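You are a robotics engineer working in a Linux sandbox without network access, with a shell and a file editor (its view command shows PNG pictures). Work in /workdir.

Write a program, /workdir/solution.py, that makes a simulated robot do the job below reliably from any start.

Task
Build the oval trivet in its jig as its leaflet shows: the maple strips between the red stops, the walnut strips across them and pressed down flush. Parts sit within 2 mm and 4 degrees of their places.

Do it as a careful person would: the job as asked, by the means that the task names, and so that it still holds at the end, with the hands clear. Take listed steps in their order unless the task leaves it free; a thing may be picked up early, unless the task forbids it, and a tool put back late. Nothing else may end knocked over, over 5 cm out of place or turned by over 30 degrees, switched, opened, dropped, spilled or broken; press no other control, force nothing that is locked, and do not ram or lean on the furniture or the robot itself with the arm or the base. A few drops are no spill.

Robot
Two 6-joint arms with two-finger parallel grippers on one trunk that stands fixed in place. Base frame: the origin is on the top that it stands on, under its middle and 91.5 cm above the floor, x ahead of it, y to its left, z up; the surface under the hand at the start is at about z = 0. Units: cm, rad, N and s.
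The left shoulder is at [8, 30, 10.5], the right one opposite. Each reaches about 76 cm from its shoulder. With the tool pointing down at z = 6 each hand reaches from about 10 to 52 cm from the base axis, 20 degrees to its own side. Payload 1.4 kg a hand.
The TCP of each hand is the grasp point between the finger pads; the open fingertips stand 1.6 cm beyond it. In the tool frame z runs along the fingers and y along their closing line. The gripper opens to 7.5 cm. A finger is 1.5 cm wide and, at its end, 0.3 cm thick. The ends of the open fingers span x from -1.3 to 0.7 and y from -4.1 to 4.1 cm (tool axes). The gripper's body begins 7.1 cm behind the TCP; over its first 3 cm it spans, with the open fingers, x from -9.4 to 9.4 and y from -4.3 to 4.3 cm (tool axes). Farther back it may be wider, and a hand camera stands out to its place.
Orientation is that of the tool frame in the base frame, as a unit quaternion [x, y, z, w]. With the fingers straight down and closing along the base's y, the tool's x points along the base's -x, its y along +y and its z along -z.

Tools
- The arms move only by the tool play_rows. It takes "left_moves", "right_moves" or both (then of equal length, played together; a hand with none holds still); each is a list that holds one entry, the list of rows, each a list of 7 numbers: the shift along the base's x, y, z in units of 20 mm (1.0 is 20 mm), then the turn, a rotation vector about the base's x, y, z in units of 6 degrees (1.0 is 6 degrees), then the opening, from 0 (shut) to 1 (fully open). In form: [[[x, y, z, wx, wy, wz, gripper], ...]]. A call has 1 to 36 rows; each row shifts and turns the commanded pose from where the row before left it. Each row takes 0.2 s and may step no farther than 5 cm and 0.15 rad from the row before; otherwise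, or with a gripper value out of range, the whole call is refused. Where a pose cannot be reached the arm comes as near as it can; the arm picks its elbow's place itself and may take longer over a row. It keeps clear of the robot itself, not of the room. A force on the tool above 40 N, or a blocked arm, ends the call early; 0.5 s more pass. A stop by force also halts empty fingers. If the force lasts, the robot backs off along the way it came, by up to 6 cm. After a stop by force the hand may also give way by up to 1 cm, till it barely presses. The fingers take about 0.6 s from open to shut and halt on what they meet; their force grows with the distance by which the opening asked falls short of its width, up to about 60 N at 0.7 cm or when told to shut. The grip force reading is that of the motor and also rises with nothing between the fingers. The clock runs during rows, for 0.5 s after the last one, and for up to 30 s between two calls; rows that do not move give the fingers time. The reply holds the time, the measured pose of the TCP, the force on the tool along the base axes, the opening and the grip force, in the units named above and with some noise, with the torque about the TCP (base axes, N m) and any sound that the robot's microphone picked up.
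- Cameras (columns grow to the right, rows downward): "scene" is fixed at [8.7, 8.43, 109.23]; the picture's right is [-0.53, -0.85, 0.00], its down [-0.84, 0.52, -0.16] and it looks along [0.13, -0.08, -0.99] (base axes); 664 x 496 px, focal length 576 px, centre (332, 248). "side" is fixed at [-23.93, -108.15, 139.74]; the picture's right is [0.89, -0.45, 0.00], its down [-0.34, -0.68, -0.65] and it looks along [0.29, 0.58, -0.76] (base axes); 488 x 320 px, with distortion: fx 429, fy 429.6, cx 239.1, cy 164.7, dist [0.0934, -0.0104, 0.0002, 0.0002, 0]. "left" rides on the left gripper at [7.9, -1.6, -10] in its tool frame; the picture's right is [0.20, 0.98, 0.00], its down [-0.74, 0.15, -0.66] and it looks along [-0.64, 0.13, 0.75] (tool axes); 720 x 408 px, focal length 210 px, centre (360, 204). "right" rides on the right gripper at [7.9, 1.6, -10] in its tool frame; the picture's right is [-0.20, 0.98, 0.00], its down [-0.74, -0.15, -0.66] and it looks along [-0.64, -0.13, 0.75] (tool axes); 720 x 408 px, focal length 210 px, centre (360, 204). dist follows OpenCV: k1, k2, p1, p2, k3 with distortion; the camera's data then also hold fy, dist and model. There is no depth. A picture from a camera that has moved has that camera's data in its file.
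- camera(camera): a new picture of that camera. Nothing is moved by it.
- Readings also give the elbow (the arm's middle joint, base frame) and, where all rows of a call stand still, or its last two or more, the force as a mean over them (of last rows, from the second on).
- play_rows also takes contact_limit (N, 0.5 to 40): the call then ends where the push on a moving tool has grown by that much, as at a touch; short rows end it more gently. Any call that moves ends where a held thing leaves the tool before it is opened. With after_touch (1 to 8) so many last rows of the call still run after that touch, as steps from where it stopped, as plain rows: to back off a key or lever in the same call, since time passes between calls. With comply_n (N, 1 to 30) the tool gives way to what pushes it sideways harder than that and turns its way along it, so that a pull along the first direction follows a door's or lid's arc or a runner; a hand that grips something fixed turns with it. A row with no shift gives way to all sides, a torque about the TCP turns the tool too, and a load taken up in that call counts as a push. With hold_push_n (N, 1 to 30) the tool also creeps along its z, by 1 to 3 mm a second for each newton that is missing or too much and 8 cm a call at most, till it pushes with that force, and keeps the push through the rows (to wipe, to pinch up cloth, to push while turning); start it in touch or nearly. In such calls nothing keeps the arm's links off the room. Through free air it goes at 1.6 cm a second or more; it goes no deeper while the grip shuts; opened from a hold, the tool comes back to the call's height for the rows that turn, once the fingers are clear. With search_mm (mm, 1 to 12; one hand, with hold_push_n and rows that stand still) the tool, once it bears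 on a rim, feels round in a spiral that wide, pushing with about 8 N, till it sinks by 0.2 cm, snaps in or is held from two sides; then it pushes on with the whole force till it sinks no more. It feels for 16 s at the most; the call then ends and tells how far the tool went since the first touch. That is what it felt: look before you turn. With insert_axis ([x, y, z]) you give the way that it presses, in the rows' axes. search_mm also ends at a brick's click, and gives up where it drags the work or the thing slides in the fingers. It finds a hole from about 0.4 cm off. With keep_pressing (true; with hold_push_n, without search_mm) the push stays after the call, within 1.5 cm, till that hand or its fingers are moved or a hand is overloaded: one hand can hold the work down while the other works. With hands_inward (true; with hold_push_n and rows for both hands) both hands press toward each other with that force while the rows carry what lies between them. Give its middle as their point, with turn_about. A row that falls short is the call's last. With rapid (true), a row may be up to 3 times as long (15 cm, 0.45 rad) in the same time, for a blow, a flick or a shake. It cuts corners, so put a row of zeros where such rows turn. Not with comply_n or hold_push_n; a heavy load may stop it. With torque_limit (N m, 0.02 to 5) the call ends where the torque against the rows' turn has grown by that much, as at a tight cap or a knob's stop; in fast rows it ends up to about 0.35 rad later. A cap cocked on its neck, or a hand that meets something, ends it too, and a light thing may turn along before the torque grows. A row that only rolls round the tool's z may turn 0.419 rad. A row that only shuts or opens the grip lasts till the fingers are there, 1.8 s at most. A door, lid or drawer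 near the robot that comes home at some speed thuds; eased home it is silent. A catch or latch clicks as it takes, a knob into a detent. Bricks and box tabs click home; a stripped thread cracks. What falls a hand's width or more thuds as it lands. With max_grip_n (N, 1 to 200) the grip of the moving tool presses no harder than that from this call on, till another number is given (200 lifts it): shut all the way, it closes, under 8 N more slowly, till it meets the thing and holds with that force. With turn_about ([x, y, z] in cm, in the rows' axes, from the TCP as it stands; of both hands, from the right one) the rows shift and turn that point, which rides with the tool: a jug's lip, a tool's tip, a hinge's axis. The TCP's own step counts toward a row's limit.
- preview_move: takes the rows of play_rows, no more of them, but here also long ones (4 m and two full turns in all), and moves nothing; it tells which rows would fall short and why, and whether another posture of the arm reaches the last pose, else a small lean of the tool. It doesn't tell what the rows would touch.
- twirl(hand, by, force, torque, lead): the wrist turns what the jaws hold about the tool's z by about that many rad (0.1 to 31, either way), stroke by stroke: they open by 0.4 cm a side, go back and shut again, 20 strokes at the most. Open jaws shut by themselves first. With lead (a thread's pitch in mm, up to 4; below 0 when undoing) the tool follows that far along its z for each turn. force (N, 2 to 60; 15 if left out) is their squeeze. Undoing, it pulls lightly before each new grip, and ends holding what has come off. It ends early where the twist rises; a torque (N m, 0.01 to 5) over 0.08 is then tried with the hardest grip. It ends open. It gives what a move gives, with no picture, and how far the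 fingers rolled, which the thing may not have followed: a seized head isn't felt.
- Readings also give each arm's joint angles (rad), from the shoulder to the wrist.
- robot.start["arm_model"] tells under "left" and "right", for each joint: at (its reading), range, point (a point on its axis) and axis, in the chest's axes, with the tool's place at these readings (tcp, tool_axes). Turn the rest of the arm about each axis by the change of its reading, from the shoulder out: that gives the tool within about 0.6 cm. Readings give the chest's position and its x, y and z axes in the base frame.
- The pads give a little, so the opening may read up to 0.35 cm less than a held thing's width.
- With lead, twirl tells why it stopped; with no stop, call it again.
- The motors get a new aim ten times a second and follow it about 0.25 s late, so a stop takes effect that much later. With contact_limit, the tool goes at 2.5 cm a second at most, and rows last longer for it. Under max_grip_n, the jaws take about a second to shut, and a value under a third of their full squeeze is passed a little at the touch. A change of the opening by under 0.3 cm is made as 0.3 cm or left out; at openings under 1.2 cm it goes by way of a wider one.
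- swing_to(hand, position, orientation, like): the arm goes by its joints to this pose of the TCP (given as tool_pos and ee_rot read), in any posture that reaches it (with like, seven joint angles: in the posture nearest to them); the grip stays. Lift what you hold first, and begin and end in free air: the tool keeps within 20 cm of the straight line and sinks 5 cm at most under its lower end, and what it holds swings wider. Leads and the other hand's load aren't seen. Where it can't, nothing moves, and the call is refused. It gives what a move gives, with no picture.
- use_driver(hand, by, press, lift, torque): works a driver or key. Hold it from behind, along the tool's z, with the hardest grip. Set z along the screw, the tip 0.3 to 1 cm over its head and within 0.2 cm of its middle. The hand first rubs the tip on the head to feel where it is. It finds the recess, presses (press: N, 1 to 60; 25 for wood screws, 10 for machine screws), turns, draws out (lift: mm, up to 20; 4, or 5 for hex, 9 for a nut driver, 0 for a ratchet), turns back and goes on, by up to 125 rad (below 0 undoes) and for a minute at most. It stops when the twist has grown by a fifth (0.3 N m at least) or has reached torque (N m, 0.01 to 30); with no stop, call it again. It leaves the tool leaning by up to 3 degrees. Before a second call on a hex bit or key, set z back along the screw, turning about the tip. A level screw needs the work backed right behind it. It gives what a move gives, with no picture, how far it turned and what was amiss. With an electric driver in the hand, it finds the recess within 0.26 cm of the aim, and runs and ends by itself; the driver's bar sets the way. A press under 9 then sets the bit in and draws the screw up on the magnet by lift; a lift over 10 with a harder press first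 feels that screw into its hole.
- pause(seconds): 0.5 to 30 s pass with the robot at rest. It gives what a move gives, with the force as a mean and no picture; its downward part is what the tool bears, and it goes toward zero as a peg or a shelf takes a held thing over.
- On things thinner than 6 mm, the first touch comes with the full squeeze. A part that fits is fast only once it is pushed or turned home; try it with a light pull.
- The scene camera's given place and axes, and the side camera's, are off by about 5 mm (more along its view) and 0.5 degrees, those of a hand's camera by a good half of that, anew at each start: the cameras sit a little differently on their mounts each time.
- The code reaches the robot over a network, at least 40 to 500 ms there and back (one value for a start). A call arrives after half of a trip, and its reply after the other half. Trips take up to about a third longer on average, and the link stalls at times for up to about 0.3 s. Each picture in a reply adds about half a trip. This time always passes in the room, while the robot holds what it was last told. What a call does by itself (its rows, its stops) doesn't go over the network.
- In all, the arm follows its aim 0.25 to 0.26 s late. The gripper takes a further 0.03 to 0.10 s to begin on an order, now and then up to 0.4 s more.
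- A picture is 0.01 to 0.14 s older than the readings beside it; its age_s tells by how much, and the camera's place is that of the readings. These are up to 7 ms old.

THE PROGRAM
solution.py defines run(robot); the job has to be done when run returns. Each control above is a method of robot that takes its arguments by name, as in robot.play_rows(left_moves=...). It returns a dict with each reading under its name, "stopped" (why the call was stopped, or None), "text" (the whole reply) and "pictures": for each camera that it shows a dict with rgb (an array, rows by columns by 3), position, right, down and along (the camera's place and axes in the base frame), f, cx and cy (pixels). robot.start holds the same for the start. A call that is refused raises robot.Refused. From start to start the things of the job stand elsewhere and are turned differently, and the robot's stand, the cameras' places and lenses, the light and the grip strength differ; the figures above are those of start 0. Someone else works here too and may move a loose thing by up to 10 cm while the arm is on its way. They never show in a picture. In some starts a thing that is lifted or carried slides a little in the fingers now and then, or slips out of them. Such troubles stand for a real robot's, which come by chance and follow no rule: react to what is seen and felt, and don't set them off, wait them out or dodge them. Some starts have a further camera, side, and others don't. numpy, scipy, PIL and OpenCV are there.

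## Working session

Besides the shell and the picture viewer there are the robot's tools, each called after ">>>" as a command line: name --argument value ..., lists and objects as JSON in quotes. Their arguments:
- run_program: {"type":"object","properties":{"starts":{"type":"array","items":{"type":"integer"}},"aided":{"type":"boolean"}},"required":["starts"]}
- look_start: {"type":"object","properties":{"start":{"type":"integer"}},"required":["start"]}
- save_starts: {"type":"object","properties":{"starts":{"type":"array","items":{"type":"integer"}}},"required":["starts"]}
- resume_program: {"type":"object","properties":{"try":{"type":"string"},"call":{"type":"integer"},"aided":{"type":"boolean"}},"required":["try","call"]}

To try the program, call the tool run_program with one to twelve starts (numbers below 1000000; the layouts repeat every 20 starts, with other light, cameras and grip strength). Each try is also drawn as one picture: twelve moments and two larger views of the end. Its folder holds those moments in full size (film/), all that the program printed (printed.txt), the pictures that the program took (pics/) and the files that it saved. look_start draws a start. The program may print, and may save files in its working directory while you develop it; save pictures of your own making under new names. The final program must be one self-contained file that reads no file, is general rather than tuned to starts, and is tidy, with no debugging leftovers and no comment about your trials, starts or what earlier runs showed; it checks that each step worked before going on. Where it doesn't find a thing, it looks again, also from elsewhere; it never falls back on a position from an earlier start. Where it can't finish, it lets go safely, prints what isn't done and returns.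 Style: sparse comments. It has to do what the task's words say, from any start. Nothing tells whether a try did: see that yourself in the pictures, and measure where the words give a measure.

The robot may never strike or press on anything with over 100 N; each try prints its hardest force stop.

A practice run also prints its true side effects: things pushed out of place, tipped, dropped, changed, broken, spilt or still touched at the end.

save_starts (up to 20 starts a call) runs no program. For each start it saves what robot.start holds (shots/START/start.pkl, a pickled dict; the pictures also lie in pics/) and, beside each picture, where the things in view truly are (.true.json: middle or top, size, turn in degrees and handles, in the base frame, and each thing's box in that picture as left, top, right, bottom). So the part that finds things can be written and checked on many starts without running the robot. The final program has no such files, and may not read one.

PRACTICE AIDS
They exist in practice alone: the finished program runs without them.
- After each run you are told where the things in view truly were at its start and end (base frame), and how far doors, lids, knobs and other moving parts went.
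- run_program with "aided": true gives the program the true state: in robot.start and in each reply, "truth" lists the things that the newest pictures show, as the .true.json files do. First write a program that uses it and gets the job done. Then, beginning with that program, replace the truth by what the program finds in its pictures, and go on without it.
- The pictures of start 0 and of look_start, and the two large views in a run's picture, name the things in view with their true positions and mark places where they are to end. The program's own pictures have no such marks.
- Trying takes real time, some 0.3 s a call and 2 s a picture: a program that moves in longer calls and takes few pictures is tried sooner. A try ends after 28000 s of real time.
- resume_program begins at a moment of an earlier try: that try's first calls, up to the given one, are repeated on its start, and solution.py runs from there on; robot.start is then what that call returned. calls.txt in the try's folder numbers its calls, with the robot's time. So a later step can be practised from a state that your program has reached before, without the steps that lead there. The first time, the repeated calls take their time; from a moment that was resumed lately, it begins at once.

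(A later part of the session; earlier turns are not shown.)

```bash
cd /workdir && ls && wc -l src/*.py && ls runs | tail -8 && grep -n -E "slid\?|rolls|sits\?|AUDIT|down|setback|Setback" runs/012_start0/log.txt | head -80
```

```text
build.py
dev
pics
runs
sets
shots
solution.py
src
start0
view
  225 src/1_model.py
  307 src/2_vision.py
  201 src/3_arm.py
   65 src/4_bench.py
  272 src/5_eyes.py
  339 src/6_job.py
   68 src/9_dev.py
 1477 total
008_start1
009_start1
010_start0
010_start11
010_start12
011_start12
012_start0
012_start12
6:  9   rolls 0:0.85/301/0.75=0.00 1:0.25/296/0.67=-0.93 2:0.64/251/0.73=-0.35 3:0.28/313/0.65=-1.12
7:  9   sits? [ 17.27   8.43 -15.37  -1.4   -1.4 ] 0.85 TRUE [ 3.5 17.2 -1.4] yaw 0.0 tilt 0
15: 16   slid? 0.9 0.89 -0.01 [0.00 0.00 0.00 | -0.0 -0.0 0.0]
17: 18   slid? 0.86 0.86 0.01 [-0.01 0.00 0.01 | -0.0 0.1 0.0]
20: 20   slid? 0.74 0.83 0.08 [-0.01 -0.00 0.01 | -0.1 0.0 -0.0]
21: 20   down [ 0.    0.04 -0.02  0.16  0.18] lag [-0.03 0.04 0.03 | 0.1 0.2 0.2] [ 0.9 -0.4  0.6] TRUE [0.  0.  0.2] yaw -90.0 tilt 1
24: 25   rolls 0:0.76/323/0.89=0.00 0:0.23/325/0.76=-1.14 0:0.71/321/0.87=-0.07 1:0.28/315/0.80=-1.09 2:0.56/284/0.85=-0.62 3:0.29/307/0.81=-0.74
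25: 25   sits? [ 0.01  0.05 -0.01  0.01 -0.1 ] 0.75 TRUE [0. 0. 0.] yaw -90.0 tilt 0
28: 27   rolls 0:0.78/274/0.73=0.00 1:0.26/267/0.66=-0.79 2:0.57/240/0.69=-0.39 3:0.15/296/0.62=-1.01
29: 27   sits? [ 21.65   9.57 -11.63  -1.4   -1.4 ] 0.79 TRUE [-3.4  0.   0. ] yaw -90.0 tilt 0
37: 34   slid? 0.88 0.87 0.0 [0.01 0.01 -0.02 | -0.1 0.0 0.0]
39: 36   slid? 0.72 0.73 -0.01 [-0.04 -0.00 0.03 | 0.2 0.3 0.1]
42: 38   slid? 0.8 0.8 -0.0 [-0.01 -0.00 0.02 | 0.2 -0.0 0.0]
43: 38   down [ 0.07 -0.11 -0.03  0.3   0.44] lag [0.05 0.11 -0.13 | 0.3 0.0 -0.1] [0.8 1.8 4. ] TRUE [ 0.  -0.1  0.3] yaw -90.0 tilt 1
45: 40   slid? 0.79 0.79 -0.0 [-0.01 0.00 0.01 | 0.0 0.0 0.0]
46: 40   down [-0.04 -0.02 -0.03  0.07  0.21] lag [0.10 0.02 -0.12 | 0.5 -0.0 0.0] [-1.1  1.7  2.2] TRUE [ 0.  -0.   0.1] yaw -90.0 tilt 1
49: 45   rolls 0:0.87/298/0.95=0.00 0:0.86/303/0.95=-0.03 0:0.85/292/0.93=-0.05 1:0.21/309/0.79=-1.18 2:0.67/255/0.89=-0.55 3:0.39/281/0.86=-0.76
50: 45   sits? [ 0.02  0.06  0.01  0.01 -0.02] 0.87 TRUE [ 0. -0.  0.] yaw -90.0 tilt 0
53: 47   rolls 0:0.83/295/0.95=0.00 1:0.34/320/0.87=-0.88 2:0.65/265/0.92=-0.44 3:0.34/289/0.90=-0.66
54: 47   sits? [ 36.66 -17.9    2.85  -1.48  -1.55] 0.83 TRUE [ 3.4  0.  -0. ] yaw -90.0 tilt 0
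62: 54   slid? 0.31 0.58 0.5 [0.20 0.05 -0.58 | -0.0 0.7 -0.6]
64: 56   slid? 0.48 0.48 0.0 [-0.01 0.00 0.01 | 0.1 0.1 0.0]
67: 58   slid? 0.47 0.49 0.02 [-0.01 -0.00 0.01 | 0.2 0.1 0.0]
70: 60   slid? 0.47 0.49 0.02 [-0.01 -0.00 0.01 | 0.1 0.2 0.1]
73: 62   slid? 0.51 0.51 -0.0 [-0.02 -0.00 0.02 | 0.2 0.1 0.1]
74: 62   down [ 0.12 -0.    0.01  0.38  0.52] lag [-0.00 0.10 -0.25 | 0.0 -0.1 -0.1] [0.  2.2 3.8] TRUE [ 0.  -0.2  0.4] yaw 90.0 tilt 0
76: 64   slid? 0.55 0.54 -0.0 [-0.02 -0.00 0.02 | 0.3 0.2 0.1]
77: 64   down [-0.05 -0.04  0.09  0.01  0.07] lag [0.00 0.11 -0.01 | 0.2 -0.3 -0.2] [-1.   1.3  1.3] TRUE [ 0.  0. -0.] yaw 90.0 tilt 0
80: 69   rolls 0:0.72/304/0.90=0.00 0:0.72/302/0.89=-0.01 0:0.69/305/0.89=-0.05 1:0.22/304/0.81=-1.16 2:0.50/260/0.86=-0.70 3:0.34/284/0.82=-0.73
81: 69   sits? [-0.01 -0.04  0.07  0.04 -0.01] 0.71 TRUE [ 0.  0. -0.] yaw 90.0 tilt 0
84: 71   rolls 0:0.75/208/0.66=0.00 1:0.27/196/0.59=-0.72 2:0.63/183/0.66=-0.26 3:0.25/208/0.55=-0.85
85: 71   sits? [26.04  3.41 17.61 -1.4  -1.4 ] 0.75 TRUE [-3.4  0.   0. ] yaw -90.0 tilt 0
93: 78   slid? 0.67 0.68 0.01 [0.00 0.01 -0.00 | -0.2 0.0 0.1]
95: 80   slid? 0.64 0.65 0.02 [-0.00 0.00 -0.00 | 0.1 0.1 0.0]
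98: 82   slid? 0.63 0.64 0.01 [0.03 0.01 -0.03 | 0.0 0.1 0.0]
101: 84   slid? 0.68 0.69 0.02 [-0.00 0.00 0.00 | 0.1 0.1 0.0]
102: 84   down [ 0.05  0.   -0.    0.41  0.47] lag [0.00 0.09 -0.23 | 0.2 0.1 0.0] [0.5 0.4 3.9] TRUE [-0.  -0.1  0.4] yaw -90.0 tilt 0
104: 86   slid? 0.78 0.76 -0.02 [-0.01 0.00 0.01 | 0.1 0.1 0.0]
105: 86   down [-0.06 -0.07 -0.01  0.1   0.09] lag [0.00 0.02 -0.06 | 0.1 -0.2 -0.2] [-2.   2.   0.8] TRUE [0. 0. 0.] yaw -90.0 tilt 0
108: 91   rolls 0:0.87/205/0.93=0.00 0:0.87/210/0.91=-0.03 0:0.86/202/0.93=-0.01 1:0.26/208/0.81=-1.13 2:0.67/173/0.88=-0.55 3:0.40/185/0.86=-0.70
109: 91   sits? [0.01 0.03 0.1  0.01 0.04] 0.88 TRUE [ 0.  0. -0.] yaw -90.0 tilt 0
112: 93   rolls 0:0.65/198/0.65=0.00 1:0.34/194/0.62=-0.61 2:0.54/184/0.64=-0.28 3:0.22/204/0.58=-0.95
113: 93   sits? [ 30.49 -22.35  -8.15  -1.4   -1.4 ] 0.64 TRUE [3.4 0.  0. ] yaw 90.0 tilt 0
123:102   slid? 0.58 0.59 0.01 [0.06 0.01 -0.05 | -0.1 -0.3 -0.1]
125:104   slid? 0.47 0.45 -0.03 [0.04 0.02 -0.03 | 0.1 -0.0 0.1]
128:106   slid? 0.52 0.51 -0.02 [0.04 0.02 -0.02 | 0.1 -0.3 0.0]
129:106   down [0.02 0.03 0.02 0.25 0.39] lag [-0.01 0.04 -0.17 | 0.1 0.2 0.1] [0.8 1.9 5.2] TRUE [ 0.  -0.1  0.3] yaw -90.0 tilt 1
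131:108   slid? 0.54 0.54 -0.0 [0.02 0.01 -0.02 | 0.1 0.0 0.0]
132:108   down [ 0.03  0.01  0.   -0.01  0.07] lag [0.04 0.07 -0.07 | 0.5 0.2 0.0] [-0.3  3.2  3.1] TRUE [ 0. -0.  0.] yaw -90.0 tilt 0
135:113   rolls 0:0.69/205/0.88=0.00 0:0.68/219/0.86=-0.02 0:0.67/209/0.89=-0.03 1:0.21/200/0.81=-1.13 2:0.54/179/0.86=-0.62 3:0.26/188/0.82=-0.72
136:113   sits? [0.01 0.02 0.04 0.09 0.02] 0.68 TRUE [ 0.  0. -0.] yaw -90.0 tilt 0
138:115   sits? [-0.    0.05 -0.02  0.02 -0.  ] 0.84 TRUE [0. 0. 0.] yaw -90.0 tilt 0
139:115   sits? [ 0.02  0.05 -0.01  0.03 -0.01] 0.83 TRUE [-0.  0.  0.] yaw -90.0 tilt 0
140:115   sits? [ 0.01 -0.03 -0.    0.07 -0.07] 0.79 TRUE [ 0. -0.  0.] yaw 90.0 tilt 0
141:115   sits? [ 0.05  0.    0.02  0.03 -0.05] 0.89 TRUE [-0.  0.  0.] yaw -90.0 tilt 0
142:115   sits? [ 0.06 -0.01  0.03  0.12  0.18] 0.65 TRUE [-0. -0.  0.] yaw -90.0 tilt 0
147:120   rolls 0:0.89/222/0.90=0.00 1:0.47/246/0.78=-0.91 2:0.61/231/0.87=-0.51 3:0.15/251/0.82=-1.23
148:120   sits? [  5.02 -23.33 -23.34  -1.4   -1.4 ] 0.89 TRUE [  1.5 -18.9  -1.4] yaw 0.0 tilt 0
149:120   sits? [  5.02 -23.33 -23.34  -1.4   -1.4 ] 0.89 TRUE [  1.5 -18.9  -1.4] yaw 0.0 tilt 0
157:127   slid? 0.4 0.56 0.41 [0.03 -0.01 -0.39 | 0.1 2.2 0.1]
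159:129   slid? 0.56 0.55 0.01 [0.02 -0.01 -0.05 | -0.0 -0.1 0.0]
162:131   slid? 0.6 0.56 -0.04 [0.03 -0.01 -0.09 | 0.1 0.1 0.0]
165:133   slid? 0.61 0.61 -0.03 [-0.00 -0.00 0.00 | -0.1 0.0 -0.0]
166:133   down [ 0.02 -0.   -0.03  0.55  0.72] lag [-0.05 0.02 -0.11 | -0.2 0.5 0.2] [-0.3  1.   1.4] TRUE [-0.1 -0.   0.9] yaw 0.0 tilt 1
169:138   rolls 0:0.82/168/0.94=0.00 0:0.76/174/0.90=-0.11 0:0.46/212/0.80=-0.76 1:0.33/228/0.63=-1.21 2:0.48/152/0.84=-0.56 3:0.18/237/0.72=-1.01
170:138   sits? [ 0.03  0.08  0.02 -0.11 -0.01] 0.79 TRUE [-0.  0. -0.] yaw 0.0 tilt 0
171:138   sits? [ 0.03  0.08  0.02 -0.11 -0.01] 0.79 TRUE [-0.  0. -0.] yaw 0.0 tilt 0
176:144   rolls 0:0.84/173/0.95=0.00 0:0.78/176/0.90=-0.12 0:0.59/208/0.85=-0.61 1:0.29/212/0.74=-1.03 2:0.46/144/0.88=-0.61 3:0.20/248/0.73=-1.04
177:144   sits? [ 0.03  0.09  0.03 -0.14  0.  ] 0.85 TRUE [ 0.  0. -0.] yaw 0.0 tilt 0
180:146   rolls 0:0.83/229/0.89=0.00 1:0.18/253/0.80=-1.08 2:0.61/246/0.85=-0.40 3:0.16/248/0.76=-1.01
181:146   sits? [  3.68 -33.21 -33.19  -1.4   -1.4 ] 0.83 TRUE [ 0.   3.4 -0. ] yaw 0.0 tilt 0
182:146   sits? [  3.68 -33.21 -33.19  -1.4   -1.4 ] 0.83 TRUE [ 0.   3.4 -0. ] yaw 0.0 tilt 0
190:153   slid? 0.55 0.57 0.04 [0.03 -0.01 -0.06 | 0.1 -0.1 0.0]
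192:155   slid? 0.57 0.59 0.02 [0.02 -0.01 -0.03 | 0.2 -0.3 0.0]
195:157   slid? 0.77 0.72 -0.02 [0.04 -0.00 -0.11 | -0.0 -0.0 0.1]
196:157   down [ 0.07 -0.01 -0.03  0.42  0.43] lag [-0.10 0.06 0.05 | 0.4 -0.0 0.1] [0.  0.5 0.6] TRUE [0.  0.  0.6] yaw 0.0 tilt 0
199:162   rolls 0:0.80/173/0.94=0.00 0:0.78/174/0.90=-0.10 0:0.57/214/0.84=-0.65 1:0.26/234/0.71=-1.07 2:0.45/146/0.87=-0.59 3:0.40/250/0.72=-0.91
200:162   sits? [ 0.02  0.1  -0.01 -0.13 -0.02] 0.76 TRUE [ 0. -0.  0.] yaw 0.0 tilt 0
201:162   sits? [ 0.02  0.1  -0.01 -0.13 -0.02] 0.76 TRUE [ 0. -0.  0.] yaw 0.0 tilt 0
206:168   rolls 0:0.80/168/0.96=0.00 0:0.79/170/0.91=-0.07 0:0.56/209/0.83=-0.66 1:0.29/226/0.73=-1.08 2:0.48/122/0.90=-0.50 3:0.44/236/0.77=-0.79
```

```bash
cd /workdir && cat src/1_model.py src/2_vision.py
```

```text
"""Builds the oval lattice trivet in its jig.

The scene camera finds the jig and the strips. The hand cameras then fit models of the jig, the
strips and the fingers to their pictures, and every grasp and insertion is steered by these fits.
Lengths are in cm, poses are 4 x 4 matrices.
"""
import collections
import functools
import itertools

import cv2
import numpy as np
from scipy.linalg import block_diag
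from scipy.spatial.transform import Rotation

DEG = np.pi / 180
OTHER, GREY, GREEN, RED, MAPLE, WALNUT, FINGER = range(7)

PITCH, WIDE, HIGH, NOTCH, CHAMFER = 3.4, 1.2, 1.8, 1.24, 0.15
BOARD_TOP, JIG_TOP, STOP_TOP = 1.2, 2.6, 3.2
MAPLE_ROWS = {-2: 14.2, -1: 21.2, 0: 23.8, 1: 21.2, 2: 14.2}
NOTCHES = {14.2: 4, 21.2: 6, 23.8: 6, 10.6: 3, 17.2: 5, 20.0: 5}
# The leaflet's steps: wood, length and offset from the jig's middle in pitches.
STEPS = [(MAPLE, 23.8, 0), (MAPLE, 21.2, 1), (MAPLE, 21.2, -1), (MAPLE, 14.2, 2), (MAPLE, 14.2, -2),
         (WALNUT, 20.0, 0.5), (WALNUT, 20.0, -0.5), (WALNUT, 17.2, 1.5), (WALNUT, 17.2, -1.5),
         (WALNUT, 10.6, 2.5), (WALNUT, 10.6, -2.5)]
OPEN = 7.5
TIP = np.array([-0.1, 0, 1.5])


# ---------------------------------------------------------------- poses

def pose(p=(0, 0, 0), turn=(0, 0, 0)):
    T = np.eye(4)
    T[:3, :3] = cv2.Rodrigues(np.array(turn, float))[0]
    T[:3, 3] = p
    return T


def frame(p, R):
    return pose(p, Rotation.from_matrix(R).as_rotvec())


def inv(T):
    return np.linalg.inv(T)


def apply(T, P):
    return np.asarray(P) @ T[:3, :3].T + T[:3, 3]


def difference(A, B):
    """The shift and the turn, in outer axes, that take B to A."""
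    return np.r_[A[:3, 3] - B[:3, 3], Rotation.from_matrix(A[:3, :3] @ B[:3, :3].T).as_rotvec()]


def moved(T, step):
    out = pose(turn=step[3:]) @ T
    out[:3, 3] = T[:3, 3] + step[:3]
    return out


def leverage(r):
    """Takes a small shift and turn at one point to those at a point r from it."""
    return np.block([[np.eye(3), np.cross(np.eye(3), r).T], [np.zeros((3, 3)), np.eye(3)]])


def raised(T, by):
    return pose((0, 0, by)) @ T


def quarter(turns):
    return pose(turn=(turns * np.pi / 2, 0, 0))


def heading(T):
    return np.arctan2(T[1, 0], T[0, 0])


def tool_pose(tip, yaw=0.0, pitch=0.0):
    """The fingertips at `tip`, the camera facing `yaw` and the fingers leaning forward by `pitch`."""
    return pose(tip, (0, 0, yaw)) @ pose(turn=(0, np.pi - pitch, 0)) @ pose(-TIP)


# ---------------------------------------------------------------- shapes

class Shape:
    """A solid given by its faces (corners counter-clockwise from outside) and their materials."""

    def __init__(self, faces):
        corners = [np.array(c, float) for c, _ in faces]
        self.material = np.array([m for _, m in faces])
        normal = np.array([np.cross(c, np.roll(c, -1, 0)).sum(0) for c in corners])
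        self.normal = normal / np.linalg.norm(normal, axis=1, keepdims=True)
        self.start = np.vstack(corners)
        self.end = np.vstack([np.roll(c, -1, 0) for c in corners])
        self.face = np.repeat(np.arange(len(faces)), [len(c) for c in corners])
        self.cuts = np.r_[0, np.cumsum([len(c) for c in corners])]


def stack(levels, material):
    """Faces through rectangles (x0, x1, y0, y1, z) of rising z."""
    rings = []
    for x0, x1, y0, y1, z in levels:
        (x0, x1), (y0, y1) = sorted((x0, x1)), sorted((y0, y1))
        rings.append([(x0, y0, z), (x1, y0, z), (x1, y1, z), (x0, y1, z)])
    sides = [[lo[k - 1], lo[k], hi[k], hi[k - 1]] for lo, hi in zip(rings, rings[1:]) for k in range(4)]
    return [(corners, material) for corners in [rings[-1]] + sides]


def stop_blocks():
    for (row, length), side in itertools.product(MAPLE_ROWS.items(), (1, -1)):
        x, y = row * PITCH, length / 2 + 0.05
        yield x - 1.15, x + 1.15, *sorted((side * y, side * (y + 0.7)))
        yield x - 1.15, x - 0.65, *sorted((side * y, side * (y - 0.8)))
        yield x + 0.65, x + 1.15, *sorted((side * y, side * (y - 0.8)))


BOARD, PLATE = (-12, 19, -38, 38), (-10.5, 10.5, -13, 13)


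def place(step):
    """Where a step's strip belongs in the jig's frame."""
    wood, _, offset = step
    if wood == MAPLE:
        return pose((offset * PITCH, 0, JIG_TOP + HIGH / 2), (0, 0, np.pi / 2))
    return pose((0, offset * PITCH, JIG_TOP + HIGH / 2))


def jig_shape(done=()):
    (top, _), *sides = stack([(*PLATE, BOARD_TOP), (*PLATE, JIG_TOP)], GREY)
    faces = [(top, GREEN), *sides]
    for block in stop_blocks():
        bevelled = block + np.array([0.15, -0.15, 0.15, -0.15])
        faces += stack([(*block, JIG_TOP), (*block, STOP_TOP - 0.15), (*bevelled, STOP_TOP)], RED)
    for step in done:
        faces += [(apply(place(step), corners), wood) for corners, wood in strip_faces(*step[:2])]
    return Shape(faces)


def strip_faces(wood, length):
    """Along x and upright as in the trivet: maple is notched above, walnut below."""
    h, w, n, c = HIGH / 2, WIDE / 2, NOTCH / 2, CHAMFER
    end = [(length / 2 - c, -h), (length / 2, c - h), (length / 2, h - c), (length / 2 - c, h)]
    outline = list(end)
    for x in ((NOTCHES[length] - 1) / 2 - np.arange(NOTCHES[length])) * PITCH:
        outline += [(x + n + c, h), (x + n, h - c), (x + n, 0), (x - n, 0), (x - n, h - c), (x - n - c, h)]
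    outline += [(-x, z) for x, z in end[::-1]]
    if wood == WALNUT:
        outline = [(x, -z) for x, z in outline[::-1]]
    faces = [[(x, -w, z) for x, z in outline], [(x, w, z) for x, z in outline[::-1]]]
    for (x0, z0), (x1, z1) in zip(outline, outline[1:] + outline[:1]):
        faces.append([(x0, -w, z0), (x0, w, z0), (x1, w, z1), (x1, -w, z1)])
    return [(corners, wood) for corners in faces]


def finger_shape(width):
    levels = [(-8.3, 0.61, 0.42, 3.16, -7.0), (-3.0, 0.5, 0.13, 0.8, -1.09), (-0.7, 0.52, 0.0, 0.34, 1.46)]
    faces = []
    for side in (1, -1):
        faces += stack([(x0, x1, side * (width / 2 + y0), side * (width / 2 + y1), z)
                        for x0, x1, y0, y1, z in levels], FINGER)
    return Shape(faces)


HAND = Shape(stack([(-8, 8, -5, 5, -30), (-9, 9, -4.3, 4.3, -7), (-3, 0.5, -1.5, 1.5, -1.5)], FINGER))


class Body:
    """A shape with a pose in the world, or in the camera's frame if it rides with the camera."""

    def __init__(self, shape, T, slack=None, rides=False):
        self.shape, self.T, self.slack, self.rides = shape, T, slack, rides
        self.match = self.tint = 0.0
        self.samples = 0


def slack(x, y, z, roll, pitch, yaw):
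    """The covariance of a pose that may be off by so many cm and degrees in its own axes."""
    return np.diag([x, y, z, roll * DEG, pitch * DEG, yaw * DEG]) ** 2


FIXED = slack(*[1e-4] * 6)
LYING = slack(0.3, 0.3, 0.01, 0.2, 0.05, 2)
LEANING = slack(0.3, 0.3, 0.3, 6, 2, 2)
LANDED = slack(0.15, 0.15, 0.4, 1, 2, 1)
HELD = slack(0.1, 0.03, 0.06, 0.3, 0.4, 0.3)
SLID = slack(0.3, 0.04, 0.2, 0.7, 2, 0.5)
FLIP = pose(turn=(0, 0, np.pi))


@functools.lru_cache(None)
def strip_shape(wood, length, roll):
    return Shape([(apply(quarter(roll), corners), wood) for corners, _ in strip_faces(wood, length)])


class Strip:
    """A loose strip. T has x along it and z through its uppermost face; roll counts quarter turns from upright."""

    def __init__(self, wood, length, T=None):
        self.wood, self.length, self.T = wood, length, T
        self.roll, self.slack, self.match = 0, LYING, 0.0

    @property
    def shape(self):
        return strip_shape(self.wood, self.length, self.roll)

    @property
    def size(self):
        return np.array([self.length, HIGH, WIDE] if self.roll % 2 else [self.length, WIDE, HIGH])

    @property
    def teeth(self):
        """Where it has its full height between two notches."""
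        count, last = NOTCHES[self.length], self.length / 2 - 0.7
        return np.clip((np.arange(count + 1) - count / 2) * PITCH, -last, last)

    @property
    def ends(self):
        return np.outer((-0.5, 0.5), (self.length, 0, 0))

    def miss(self, goal):
        """How far it lies from a pose: along, across at both ends, and up at both ends."""
        a, b = sorted(apply(inv(goal) @ self.T, self.ends), key=lambda end: end[0])
        return np.array([(a[0] + b[0]) / 2, a[1], b[1], a[2], b[2]])
# ---------------------------------------------------------------- vision

OPPONENT = np.array([[0.2, 0.3, 0.1], [1, -1, 0], [0.4, 0.4, -0.8]], np.float32)


def ramp(x, low, high):
    return np.clip((x - low) / (high - low), 0, 1)


def in_front(P):
    """The part of a polygon that lies at least 1 cm before the camera."""
    out = []
    for a, b in zip(P, np.roll(P, -1, 0)):
        if a[2] >= 1:
            out.append(a)
        if (a[2] >= 1) != (b[2] >= 1):
            out.append(a + (b - a) * (1 - a[2]) / (b[2] - a[2]))
    return np.array(out)


def sample(image, uv, border=cv2.BORDER_CONSTANT):
    return cv2.remap(image, uv.astype(np.float32), None, cv2.INTER_LINEAR, borderMode=border)


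class Drawing:
    """The bodies as a view would show them: a face number and an inverse depth for each pixel."""

    def __init__(self, view, bodies):
        self.view, self.bodies = view, bodies
        self.label = np.zeros((view.height, view.width), np.int32)
        self.near = np.zeros(self.label.shape, np.float32)
        self.material = np.concatenate([[OTHER]] + [b.shape.material for b in bodies])
        self.normal = np.vstack([np.zeros(3)] + [b.shape.normal @ view.local(b)[:3, :3].T for b in bodies])
        self.owner = np.repeat(np.arange(-1, len(bodies)), [1] + [len(b.shape.normal) for b in bodies])
        U = ((np.arange(view.width) - view.centre[0]) / view.f).astype(np.float32)
        V = ((np.arange(view.height) - view.centre[1]) / view.f).astype(np.float32)[:, None]
        for i, body in enumerate(bodies):
            faces, cuts = np.flatnonzero(self.owner == i), body.shape.cuts
            corners = apply(view.local(body), body.shape.start)
            plane = (self.normal[faces] * corners[cuts[:-1]]).sum(1)
            for k in np.flatnonzero(plane < -1e-3):
                P = corners[cuts[k]:cuts[k + 1]]
                P = in_front(P) if P[:, 2].min() < 1 else P
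                if len(P) < 3:
                    continue
                uv = view.pixels(P)
                x0, y0 = np.maximum(uv.min(0), 0).astype(int)
                x1, y1 = np.minimum(uv.max(0) + 2, (view.width, view.height)).astype(int)
                if x1 <= x0 or y1 <= y0:
                    continue
                inside = np.zeros((y1 - y0, x1 - x0), np.uint8)
                cv2.fillPoly(inside, [np.round((uv - (x0, y0)) * 16).astype(np.int32)], 1, shift=4)
                a, b, c = (self.normal[faces[k]] / plane[k]).astype(np.float32)
                z = np.minimum(a * U[x0:x1] + b * V[y0:y1] + c, np.float32(1 / P[:, 2].min()))
                hit = (inside > 0) & (z > self.near[y0:y1, x0:x1])
                self.near[y0:y1, x0:x1][hit] = z[hit]
                self.label[y0:y1, x0:x1][hit] = faces[k]

    def colours(self, region=np.s_[::2, ::2]):
        """For each face, the picture's mean colour on all faces of its material and direction."""
        alike = np.unique(np.c_[self.material, np.round(self.normal * 4)], axis=0, return_inverse=True)[1].ravel()
        faces, pixels = self.label[region].ravel(), self.view.image[region].reshape(-1, 3)
        sums = np.stack([np.bincount(faces, pixels[:, c], len(alike)) for c in range(3)], 1)
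        counts = np.bincount(faces, minlength=len(alike))
        colour = 0
        for group, weight in ((self.material, 1e-3), (alike, 3)):
            same = (group[:, None] == group).astype(float)
            colour = (same @ sums + weight * colour) / (same @ counts + weight)[:, None]
        return colour

    def misfit(self, region):
        """How much of the picture's variance in a region the faces' colours leave unexplained."""
        return ((self.view.image[region] - self.colours(region)[self.label[region]]) ** 2).sum(1).mean()

    def outline(self, i):
        """Points on a body's visible edges: their normals, the faces on both sides, and their worth.

        The points of one edge tend to err together, so those of a long edge count for less."""
        view, shape = self.view, self.bodies[i].shape
        face = np.flatnonzero(self.owner == i)[shape.face]
        A, B = (apply(view.local(self.bodies[i]), P) for P in (shape.start, shape.end))
        edge = np.flatnonzero(((self.normal[face] * A).sum(1) < 0) & (np.maximum(A[:, 2], B[:, 2]) > 2))
        span = np.linalg.norm(A[edge] - B[edge], axis=1) * view.f / np.maximum((A + B)[edge, 2] / 2, 10)
        count = np.ceil(span / 4).astype(int)
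        t = (np.arange(count.sum()) - np.repeat(np.cumsum(count) - count, count) + 0.5) / np.repeat(count, count)
        edge = np.repeat(edge, count)
        along = B[edge] - A[edge]
        P = A[edge] + t[:, None] * along
        uv = view.pixels(P)
        tangent = (view.pixels(P + 1e-3 * along) - uv) * 1e3
        span = np.linalg.norm(tangent, axis=1) + 1e-9
        normal = np.c_[-tangent[:, 1], tangent[:, 0]] / span[:, None]
        ok = (P[:, 2] > 2) & (uv > 4).all(1) & (uv < (view.width - 5, view.height - 5)).all(1)
        ok &= span * np.minimum(t, 1 - t) > 1.5
        edge, face, P, uv, normal = edge[ok], face[edge][ok], P[ok], uv[ok], normal[ok]
        deeper, inside, outside = (tuple(np.round(uv + d * normal).astype(int).T[::-1]) for d in (-3.5, -1.6, 1.8))
        beyond = self.label[outside]
        ok = (self.label[inside] == face) & (self.near[outside] * P[:, 2] < 1.02)
        ok &= (self.label[deeper] == face) | (self.material[face] != WALNUT)
        faint = ((self.normal[face] * self.normal[beyond]).sum(1) > 0.6) | np.isin(self.material[face], (RED, FINGER))
        ok &= (self.material[face] != self.material[beyond]) | ~faint
        worth = 2 / (1 + np.bincount(edge[ok], minlength=1)[edge[ok]] / 4) * np.where(beyond[ok], 1, 0.3)
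        return P[ok], normal[ok], face[ok], beyond[ok], worth


class View:
    """One picture with the pose T of its camera."""

    def __init__(self, picture, rows=None):
        self.rgb = np.asarray(picture["rgb"])[:rows].astype(np.float32)
        self.height, self.width = self.rgb.shape[:2]
        self.f = float(picture["f"])
        self.centre = np.array([picture["cx"], picture["cy"]]) - 0.5
        self.T = frame(picture["position"], np.array([picture[k] for k in ("right", "down", "along")]).T)
        self.image = cv2.GaussianBlur(self.rgb @ OPPONENT.T, (0, 0), 0.7)
        self.log = np.log(cv2.GaussianBlur(self.rgb, (0, 0), 0.8) + 2)
        self.maps, self.grey, self.free = {}, None, None

    def pixels(self, P):
        return self.f * P[..., :2] / np.maximum(P[..., 2:], 0.1) + self.centre

    def project(self, P):
        return self.pixels(apply(inv(self.T), P))

    def local(self, body):
        return body.T if body.rides else inv(self.T) @ body.T

    def classify(self, grey):
        """How much each pixel looks like each material, given the kit board's grey."""
        self.grey = grey
        r, g, b = np.moveaxis(self.log - grey, 2, 0)
        red, yellow = r - g, g - b
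        self.maps = {
            GREEN: ramp(-red, 0.04, 0.1) * ramp(yellow, 0, 0.06),
            RED: ramp(red, 0.4, 0.6) * ramp(r, -0.9, -0.6),
            MAPLE: ramp(yellow, 0.13, 0.19) * ramp(red, -0.01, 0.04) * ramp(-red, -0.24, -0.18) * ramp(g, -0.6, -0.3),
            WALNUT: ramp(red, 0.13, 0.2) * ramp(-g, -0.25, -0.05) * (1 - ramp(red, 0.45, 0.6) * ramp(r, -0.9, -0.6))}

    def board_grey(self, bodies):
        """The median colour of the kit board, or None where too little of it shows."""
        drawing = Drawing(self, bodies)
        board = drawing.material[drawing.label] == GREY
        return np.median(self.log[board], 0) if board.sum() > 2000 else None

    def edge_shifts(self, P, normal, step, reach):
        """How far along its normal the expected colour step lies from each point, and how clearly."""
        size = np.linalg.norm(step, axis=1) + 1e-6
        offsets = np.arange(-reach - 2, reach + 3)
        line = self.pixels(P)[:, None] + offsets[:, None] * normal[:, None]
        tangent = (normal[:, ::-1] * (1, -1))[:, None]
        profile = sum(sample(self.image, line + a * tangent, cv2.BORDER_REPLICATE) for a in (-1, 0, 1)) / 3
        slope = profile[:, 2:] - profile[:, :-2]
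        like = np.einsum("nkc,nc->nk", slope, step / size[:, None])
        unlike = np.sqrt(np.maximum((slope ** 2).sum(2) - like ** 2, 0))
        peak = (like[:, 1:-1] >= like[:, :-2]) & (like[:, 1:-1] > like[:, 2:])
        score = np.minimum(like - 0.7 * unlike, 0.7 * size[:, None])[:, 1:-1] * peak
        score *= np.exp(-0.5 * (offsets[2:-2] / (reach + 0.5)) ** 2)
        best, row = score.argmax(1), np.arange(len(P))
        a, b, c = like[row, best], like[row, best + 1], like[row, best + 2]
        shift = offsets[best + 2] + np.clip(0.5 * (a - c) / np.minimum(a - 2 * b + c, -1e-6), -0.5, 0.5)
        found = (score[row, best] > np.maximum(1.2, 0.12 * size)) & (size > 2)
        return shift, found * np.clip(b / 10, 0, 1)

    def fit(self, bodies, camera_slack=FIXED, reaches=(6, 4, 2, 2)):
        """Moves the camera and the bodies that have slack till the models' edges lie on the picture's."""
        free = [i for i, b in enumerate(bodies) if b.slack is not None]
        stiffness = 1.5 * block_diag(inv(camera_slack), *(inv(bodies[i].slack) for i in free))
        total = np.zeros(len(stiffness))
        for reach in reaches:
            drawing = Drawing(self, bodies)
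            P, normal, inner, outer, worth = map(np.concatenate, zip(*map(drawing.outline, range(len(bodies)))))
            if not len(P):
                return
            owner, colour = drawing.owner[inner], drawing.colours()
            shift, weight = self.edge_shifts(P, normal, colour[outer] - colour[inner], reach)
            pull = self.f * np.c_[normal / P[:, 2:], -(normal * P[:, :2]).sum(1) / P[:, 2] ** 2]
            J = np.zeros((len(P), len(total)))
            J[:, :6] = -np.c_[pull, np.cross(P, pull)] * np.array([not b.rides for b in bodies])[owner, None]
            for k, i in enumerate(free, 1):
                T, own = self.local(bodies[i]), owner == i
                g = pull[own] @ T[:3, :3]
                J[own, 6 * k:6 * k + 6] = np.c_[g, np.cross(apply(inv(T), P[own]), g)]
            step = np.zeros(len(total))
            for scale in np.array([2, 1, 1, 0.6, 0.6]) * max(reach / 2, 1):
                JW = J.T * (worth * weight / (1 + ((shift - J @ step) / scale) ** 2) ** 2)
                step = np.linalg.solve(JW @ J + stiffness, JW @ shift - stiffness @ total)
            total += step
            self.T = self.T @ pose(step[:3], step[3:6])
            for k, i in enumerate(free, 1):
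                bodies[i].T = bodies[i].T @ pose(step[6 * k:6 * k + 3], step[6 * k + 3:6 * k + 6])
        good = (weight > 0) * np.exp(-0.5 * ((shift - J @ step) / (0.7 + 0.02 * self.f / P[:, 2])) ** 2)
        for i, body in enumerate(bodies):
            body.samples = int((owner == i).sum())
            body.match = float(good[owner == i].sum() / max(body.samples, 1))
            if body.shape.material[0] in self.maps:
                shown = (drawing.owner == i)[drawing.label]
                body.tint = float(self.maps[body.shape.material[0]][shown].sum() / max(shown.sum(), 1))

    def compare(self, rivals, others):
        """Fits rival models of one thing among the others, and scores them by their edges and colours."""
        drawings = []
        for body in rivals:
            self.fit([body] + others, reaches=(4, 3, 2, 2))
            drawings.append(Drawing(self, [body] + others))
        region = np.any([drawing.owner[drawing.label] == 0 for drawing in drawings], 0)
        region = cv2.dilate(region.astype(np.uint8), np.ones((3, 3))) > 0
        if region.sum() < 200:
            return np.zeros(len(rivals))
        return np.array([body.match - 0.5 * np.log(drawing.misfit(region)) for body, drawing in zip(rivals, drawings)])

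    def search(self, bodies, chosen, T, spread):
        """The motion, drawn from a spread about frame T, that best lays the chosen bodies on their colours."""
        drawing = Drawing(self, bodies)
        material, near = drawing.material[drawing.label], drawing.near
        mine = np.isin(drawing.owner, [bodies.index(b) for b in chosen])[drawing.label]
        clouds = []
        for kind, likeness in self.maps.items():
            own = mine & (material == kind)
            if own.sum() < 60:
                continue
            grown = cv2.dilate(near * own, np.ones((13, 13), np.uint8))
            rim = (grown > 0) & (material != kind) & (material != FINGER)
            points, weights = [], []
            for mask, depth, sign in ((own, near, 1), (rim, grown, -0.7)):
                v, u = (x[::mask.sum() // 200 + 1] for x in np.nonzero(mask))
                points.append(np.c_[(np.c_[u, v] - self.centre) / self.f, np.ones(len(u))] / depth[v, u, None])
                weights.append(np.full(len(u), sign / max(len(u), 1)))
            clouds.append((likeness, apply(inv(T) @ self.T, np.vstack(points)), np.concatenate(weights)))
        random, mean, cloud = np.random.default_rng(0), np.zeros(6), spread
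        for blur in (6, 4, 3, 2, 1.5, 1, 1):
            steps = random.multivariate_normal(mean, cloud, 400)
            score = -0.004 * (steps @ inv(spread) * steps).sum(1)
            for likeness, P, weights in clouds:
                Q = apply(inv(self.T) @ T, P + steps[:, None, :3] + np.cross(steps[:, None, 3:], P))
                score += sample(cv2.GaussianBlur(likeness, (0, 0), blur), self.pixels(Q)) @ weights
            best = steps[np.argsort(-score)[:30]]
            mean, cloud = best.mean(0), 1.3 * np.cov(best.T) + 0.002 * spread
        return T @ pose(mean[:3], mean[3:]) @ inv(T)


CELL = 0.25


def plan_points(T, box, z):
    """World points of a grid over the box (x0, x1, y0, y1) of frame T, rows along x."""
    X, Y = np.meshgrid(np.arange(box[0], box[1], CELL), np.arange(box[2], box[3], CELL), indexing="ij")
    return apply(T, np.stack([X, Y, np.full_like(X, z)], -1))


def find_jig(view):
    """The jig's pose, from the pattern of red stops on green."""
    points = plan_points(np.eye(4), (0, 65, -45, 45), 3)
    uv = view.project(points)
    redness = sample(view.log[..., 0] - view.log[..., 1], uv)
    plan = ramp(redness - cv2.medianBlur((redness * 100 + 100).clip(0, 255).astype(np.uint8), 21) / 100 + 1, 0.25, 0.6)
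    X, Y = np.meshgrid(*[np.arange(-64, 65) * CELL] * 2, indexing="ij")
    best = (-9, None)
    for yaw in np.arange(-60, 61, 2) * DEG:
        x, y = X * np.cos(yaw) + Y * np.sin(yaw), Y * np.cos(yaw) - X * np.sin(yaw)
        pattern = np.zeros(X.shape, np.float32)
        for x0, x1, y0, y1 in stop_blocks():
            pattern[(x > x0) & (x < x1) & (y > min(y0, y1)) & (y < max(y0, y1))] = 1
        pattern = cv2.GaussianBlur(pattern, (0, 0), 1)
        score = cv2.matchTemplate(plan.astype(np.float32), pattern - pattern.mean(), cv2.TM_CCORR) / (pattern ** 2).sum()
        if score.max() > best[0]:
            i, j = np.unravel_index(score.argmax(), score.shape)
            best = score.max(), pose((*points[i + 64, j + 64, :2], 0), (0, 0, yaw))
    return best[1] if best[0] > 0.3 else None


def find_bars(plan, unknown, points, lengths):
    """Lays bars of the given lengths on a top view of one wood, best first: (length, middle, yaw)."""
    rows, columns = plan.shape
    size = int(np.hypot(rows, columns))
    turned = []
    for angle in np.arange(-90, 90, 1.5):
        M = cv2.getRotationMatrix2D((columns / 2, rows / 2), -angle, 1)
        corners = np.array([(0, 0, 1), (columns, 0, 1), (0, rows, 1), (columns, rows, 1)]) @ M.T
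        M[:, 2] -= corners.min(0)
        turned.append((M, tuple(np.minimum(np.ptp(corners, axis=0), size).astype(int))))
    plan, unknown, lengths, bars = plan.copy(), unknown.copy(), list(lengths), []
    while lengths:
        gain = (plan - 0.45) * (1 - unknown)
        peaks = []
        for M, shape in turned:
            band = cv2.blur(cv2.warpAffine(gain, M, shape, borderValue=-0.45), (5, 1))
            flank = np.minimum(np.roll(band, 7, 1), np.roll(band, -7, 1))
            ridge = band - 0.7 * np.maximum(flank, 0)
            for length in set(lengths):
                n = 2 * int(length / CELL / 2) + 1
                inside = cv2.boxFilter(ridge, -1, (1, n), normalize=False)
                beyond = cv2.boxFilter(np.maximum(ridge, 0), -1, (1, 7), normalize=False)
                score = inside - np.roll(beyond, n // 2 + 5, 0) - np.roll(beyond, -n // 2 - 4, 0)
                _, top, _, at = cv2.minMaxLoc(score)
                peaks.append((top, length, at, M))
        top, length, at, M = max(peaks, key=lambda p: p[0])
        if top < 0.1 * length / CELL:
            break
        half = length / CELL / 2
        ends = np.array([(at[0], at[1] + s * half, 1) for s in (-1, 1)]) @ cv2.invertAffineTransform(M).T
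        cv2.line(unknown, *(tuple(np.round(e).astype(int).tolist()) for e in ends), 1, 7)
        world = points[0, 0] + ends[:, 1:] * (points[1, 0] - points[0, 0]) + ends[:, :1] * (points[0, 1] - points[0, 0])
        bars.append((length, world.mean(0), np.arctan2(*(world[1] - world[0])[1::-1])))
        lengths.remove(length)
    return bars
```

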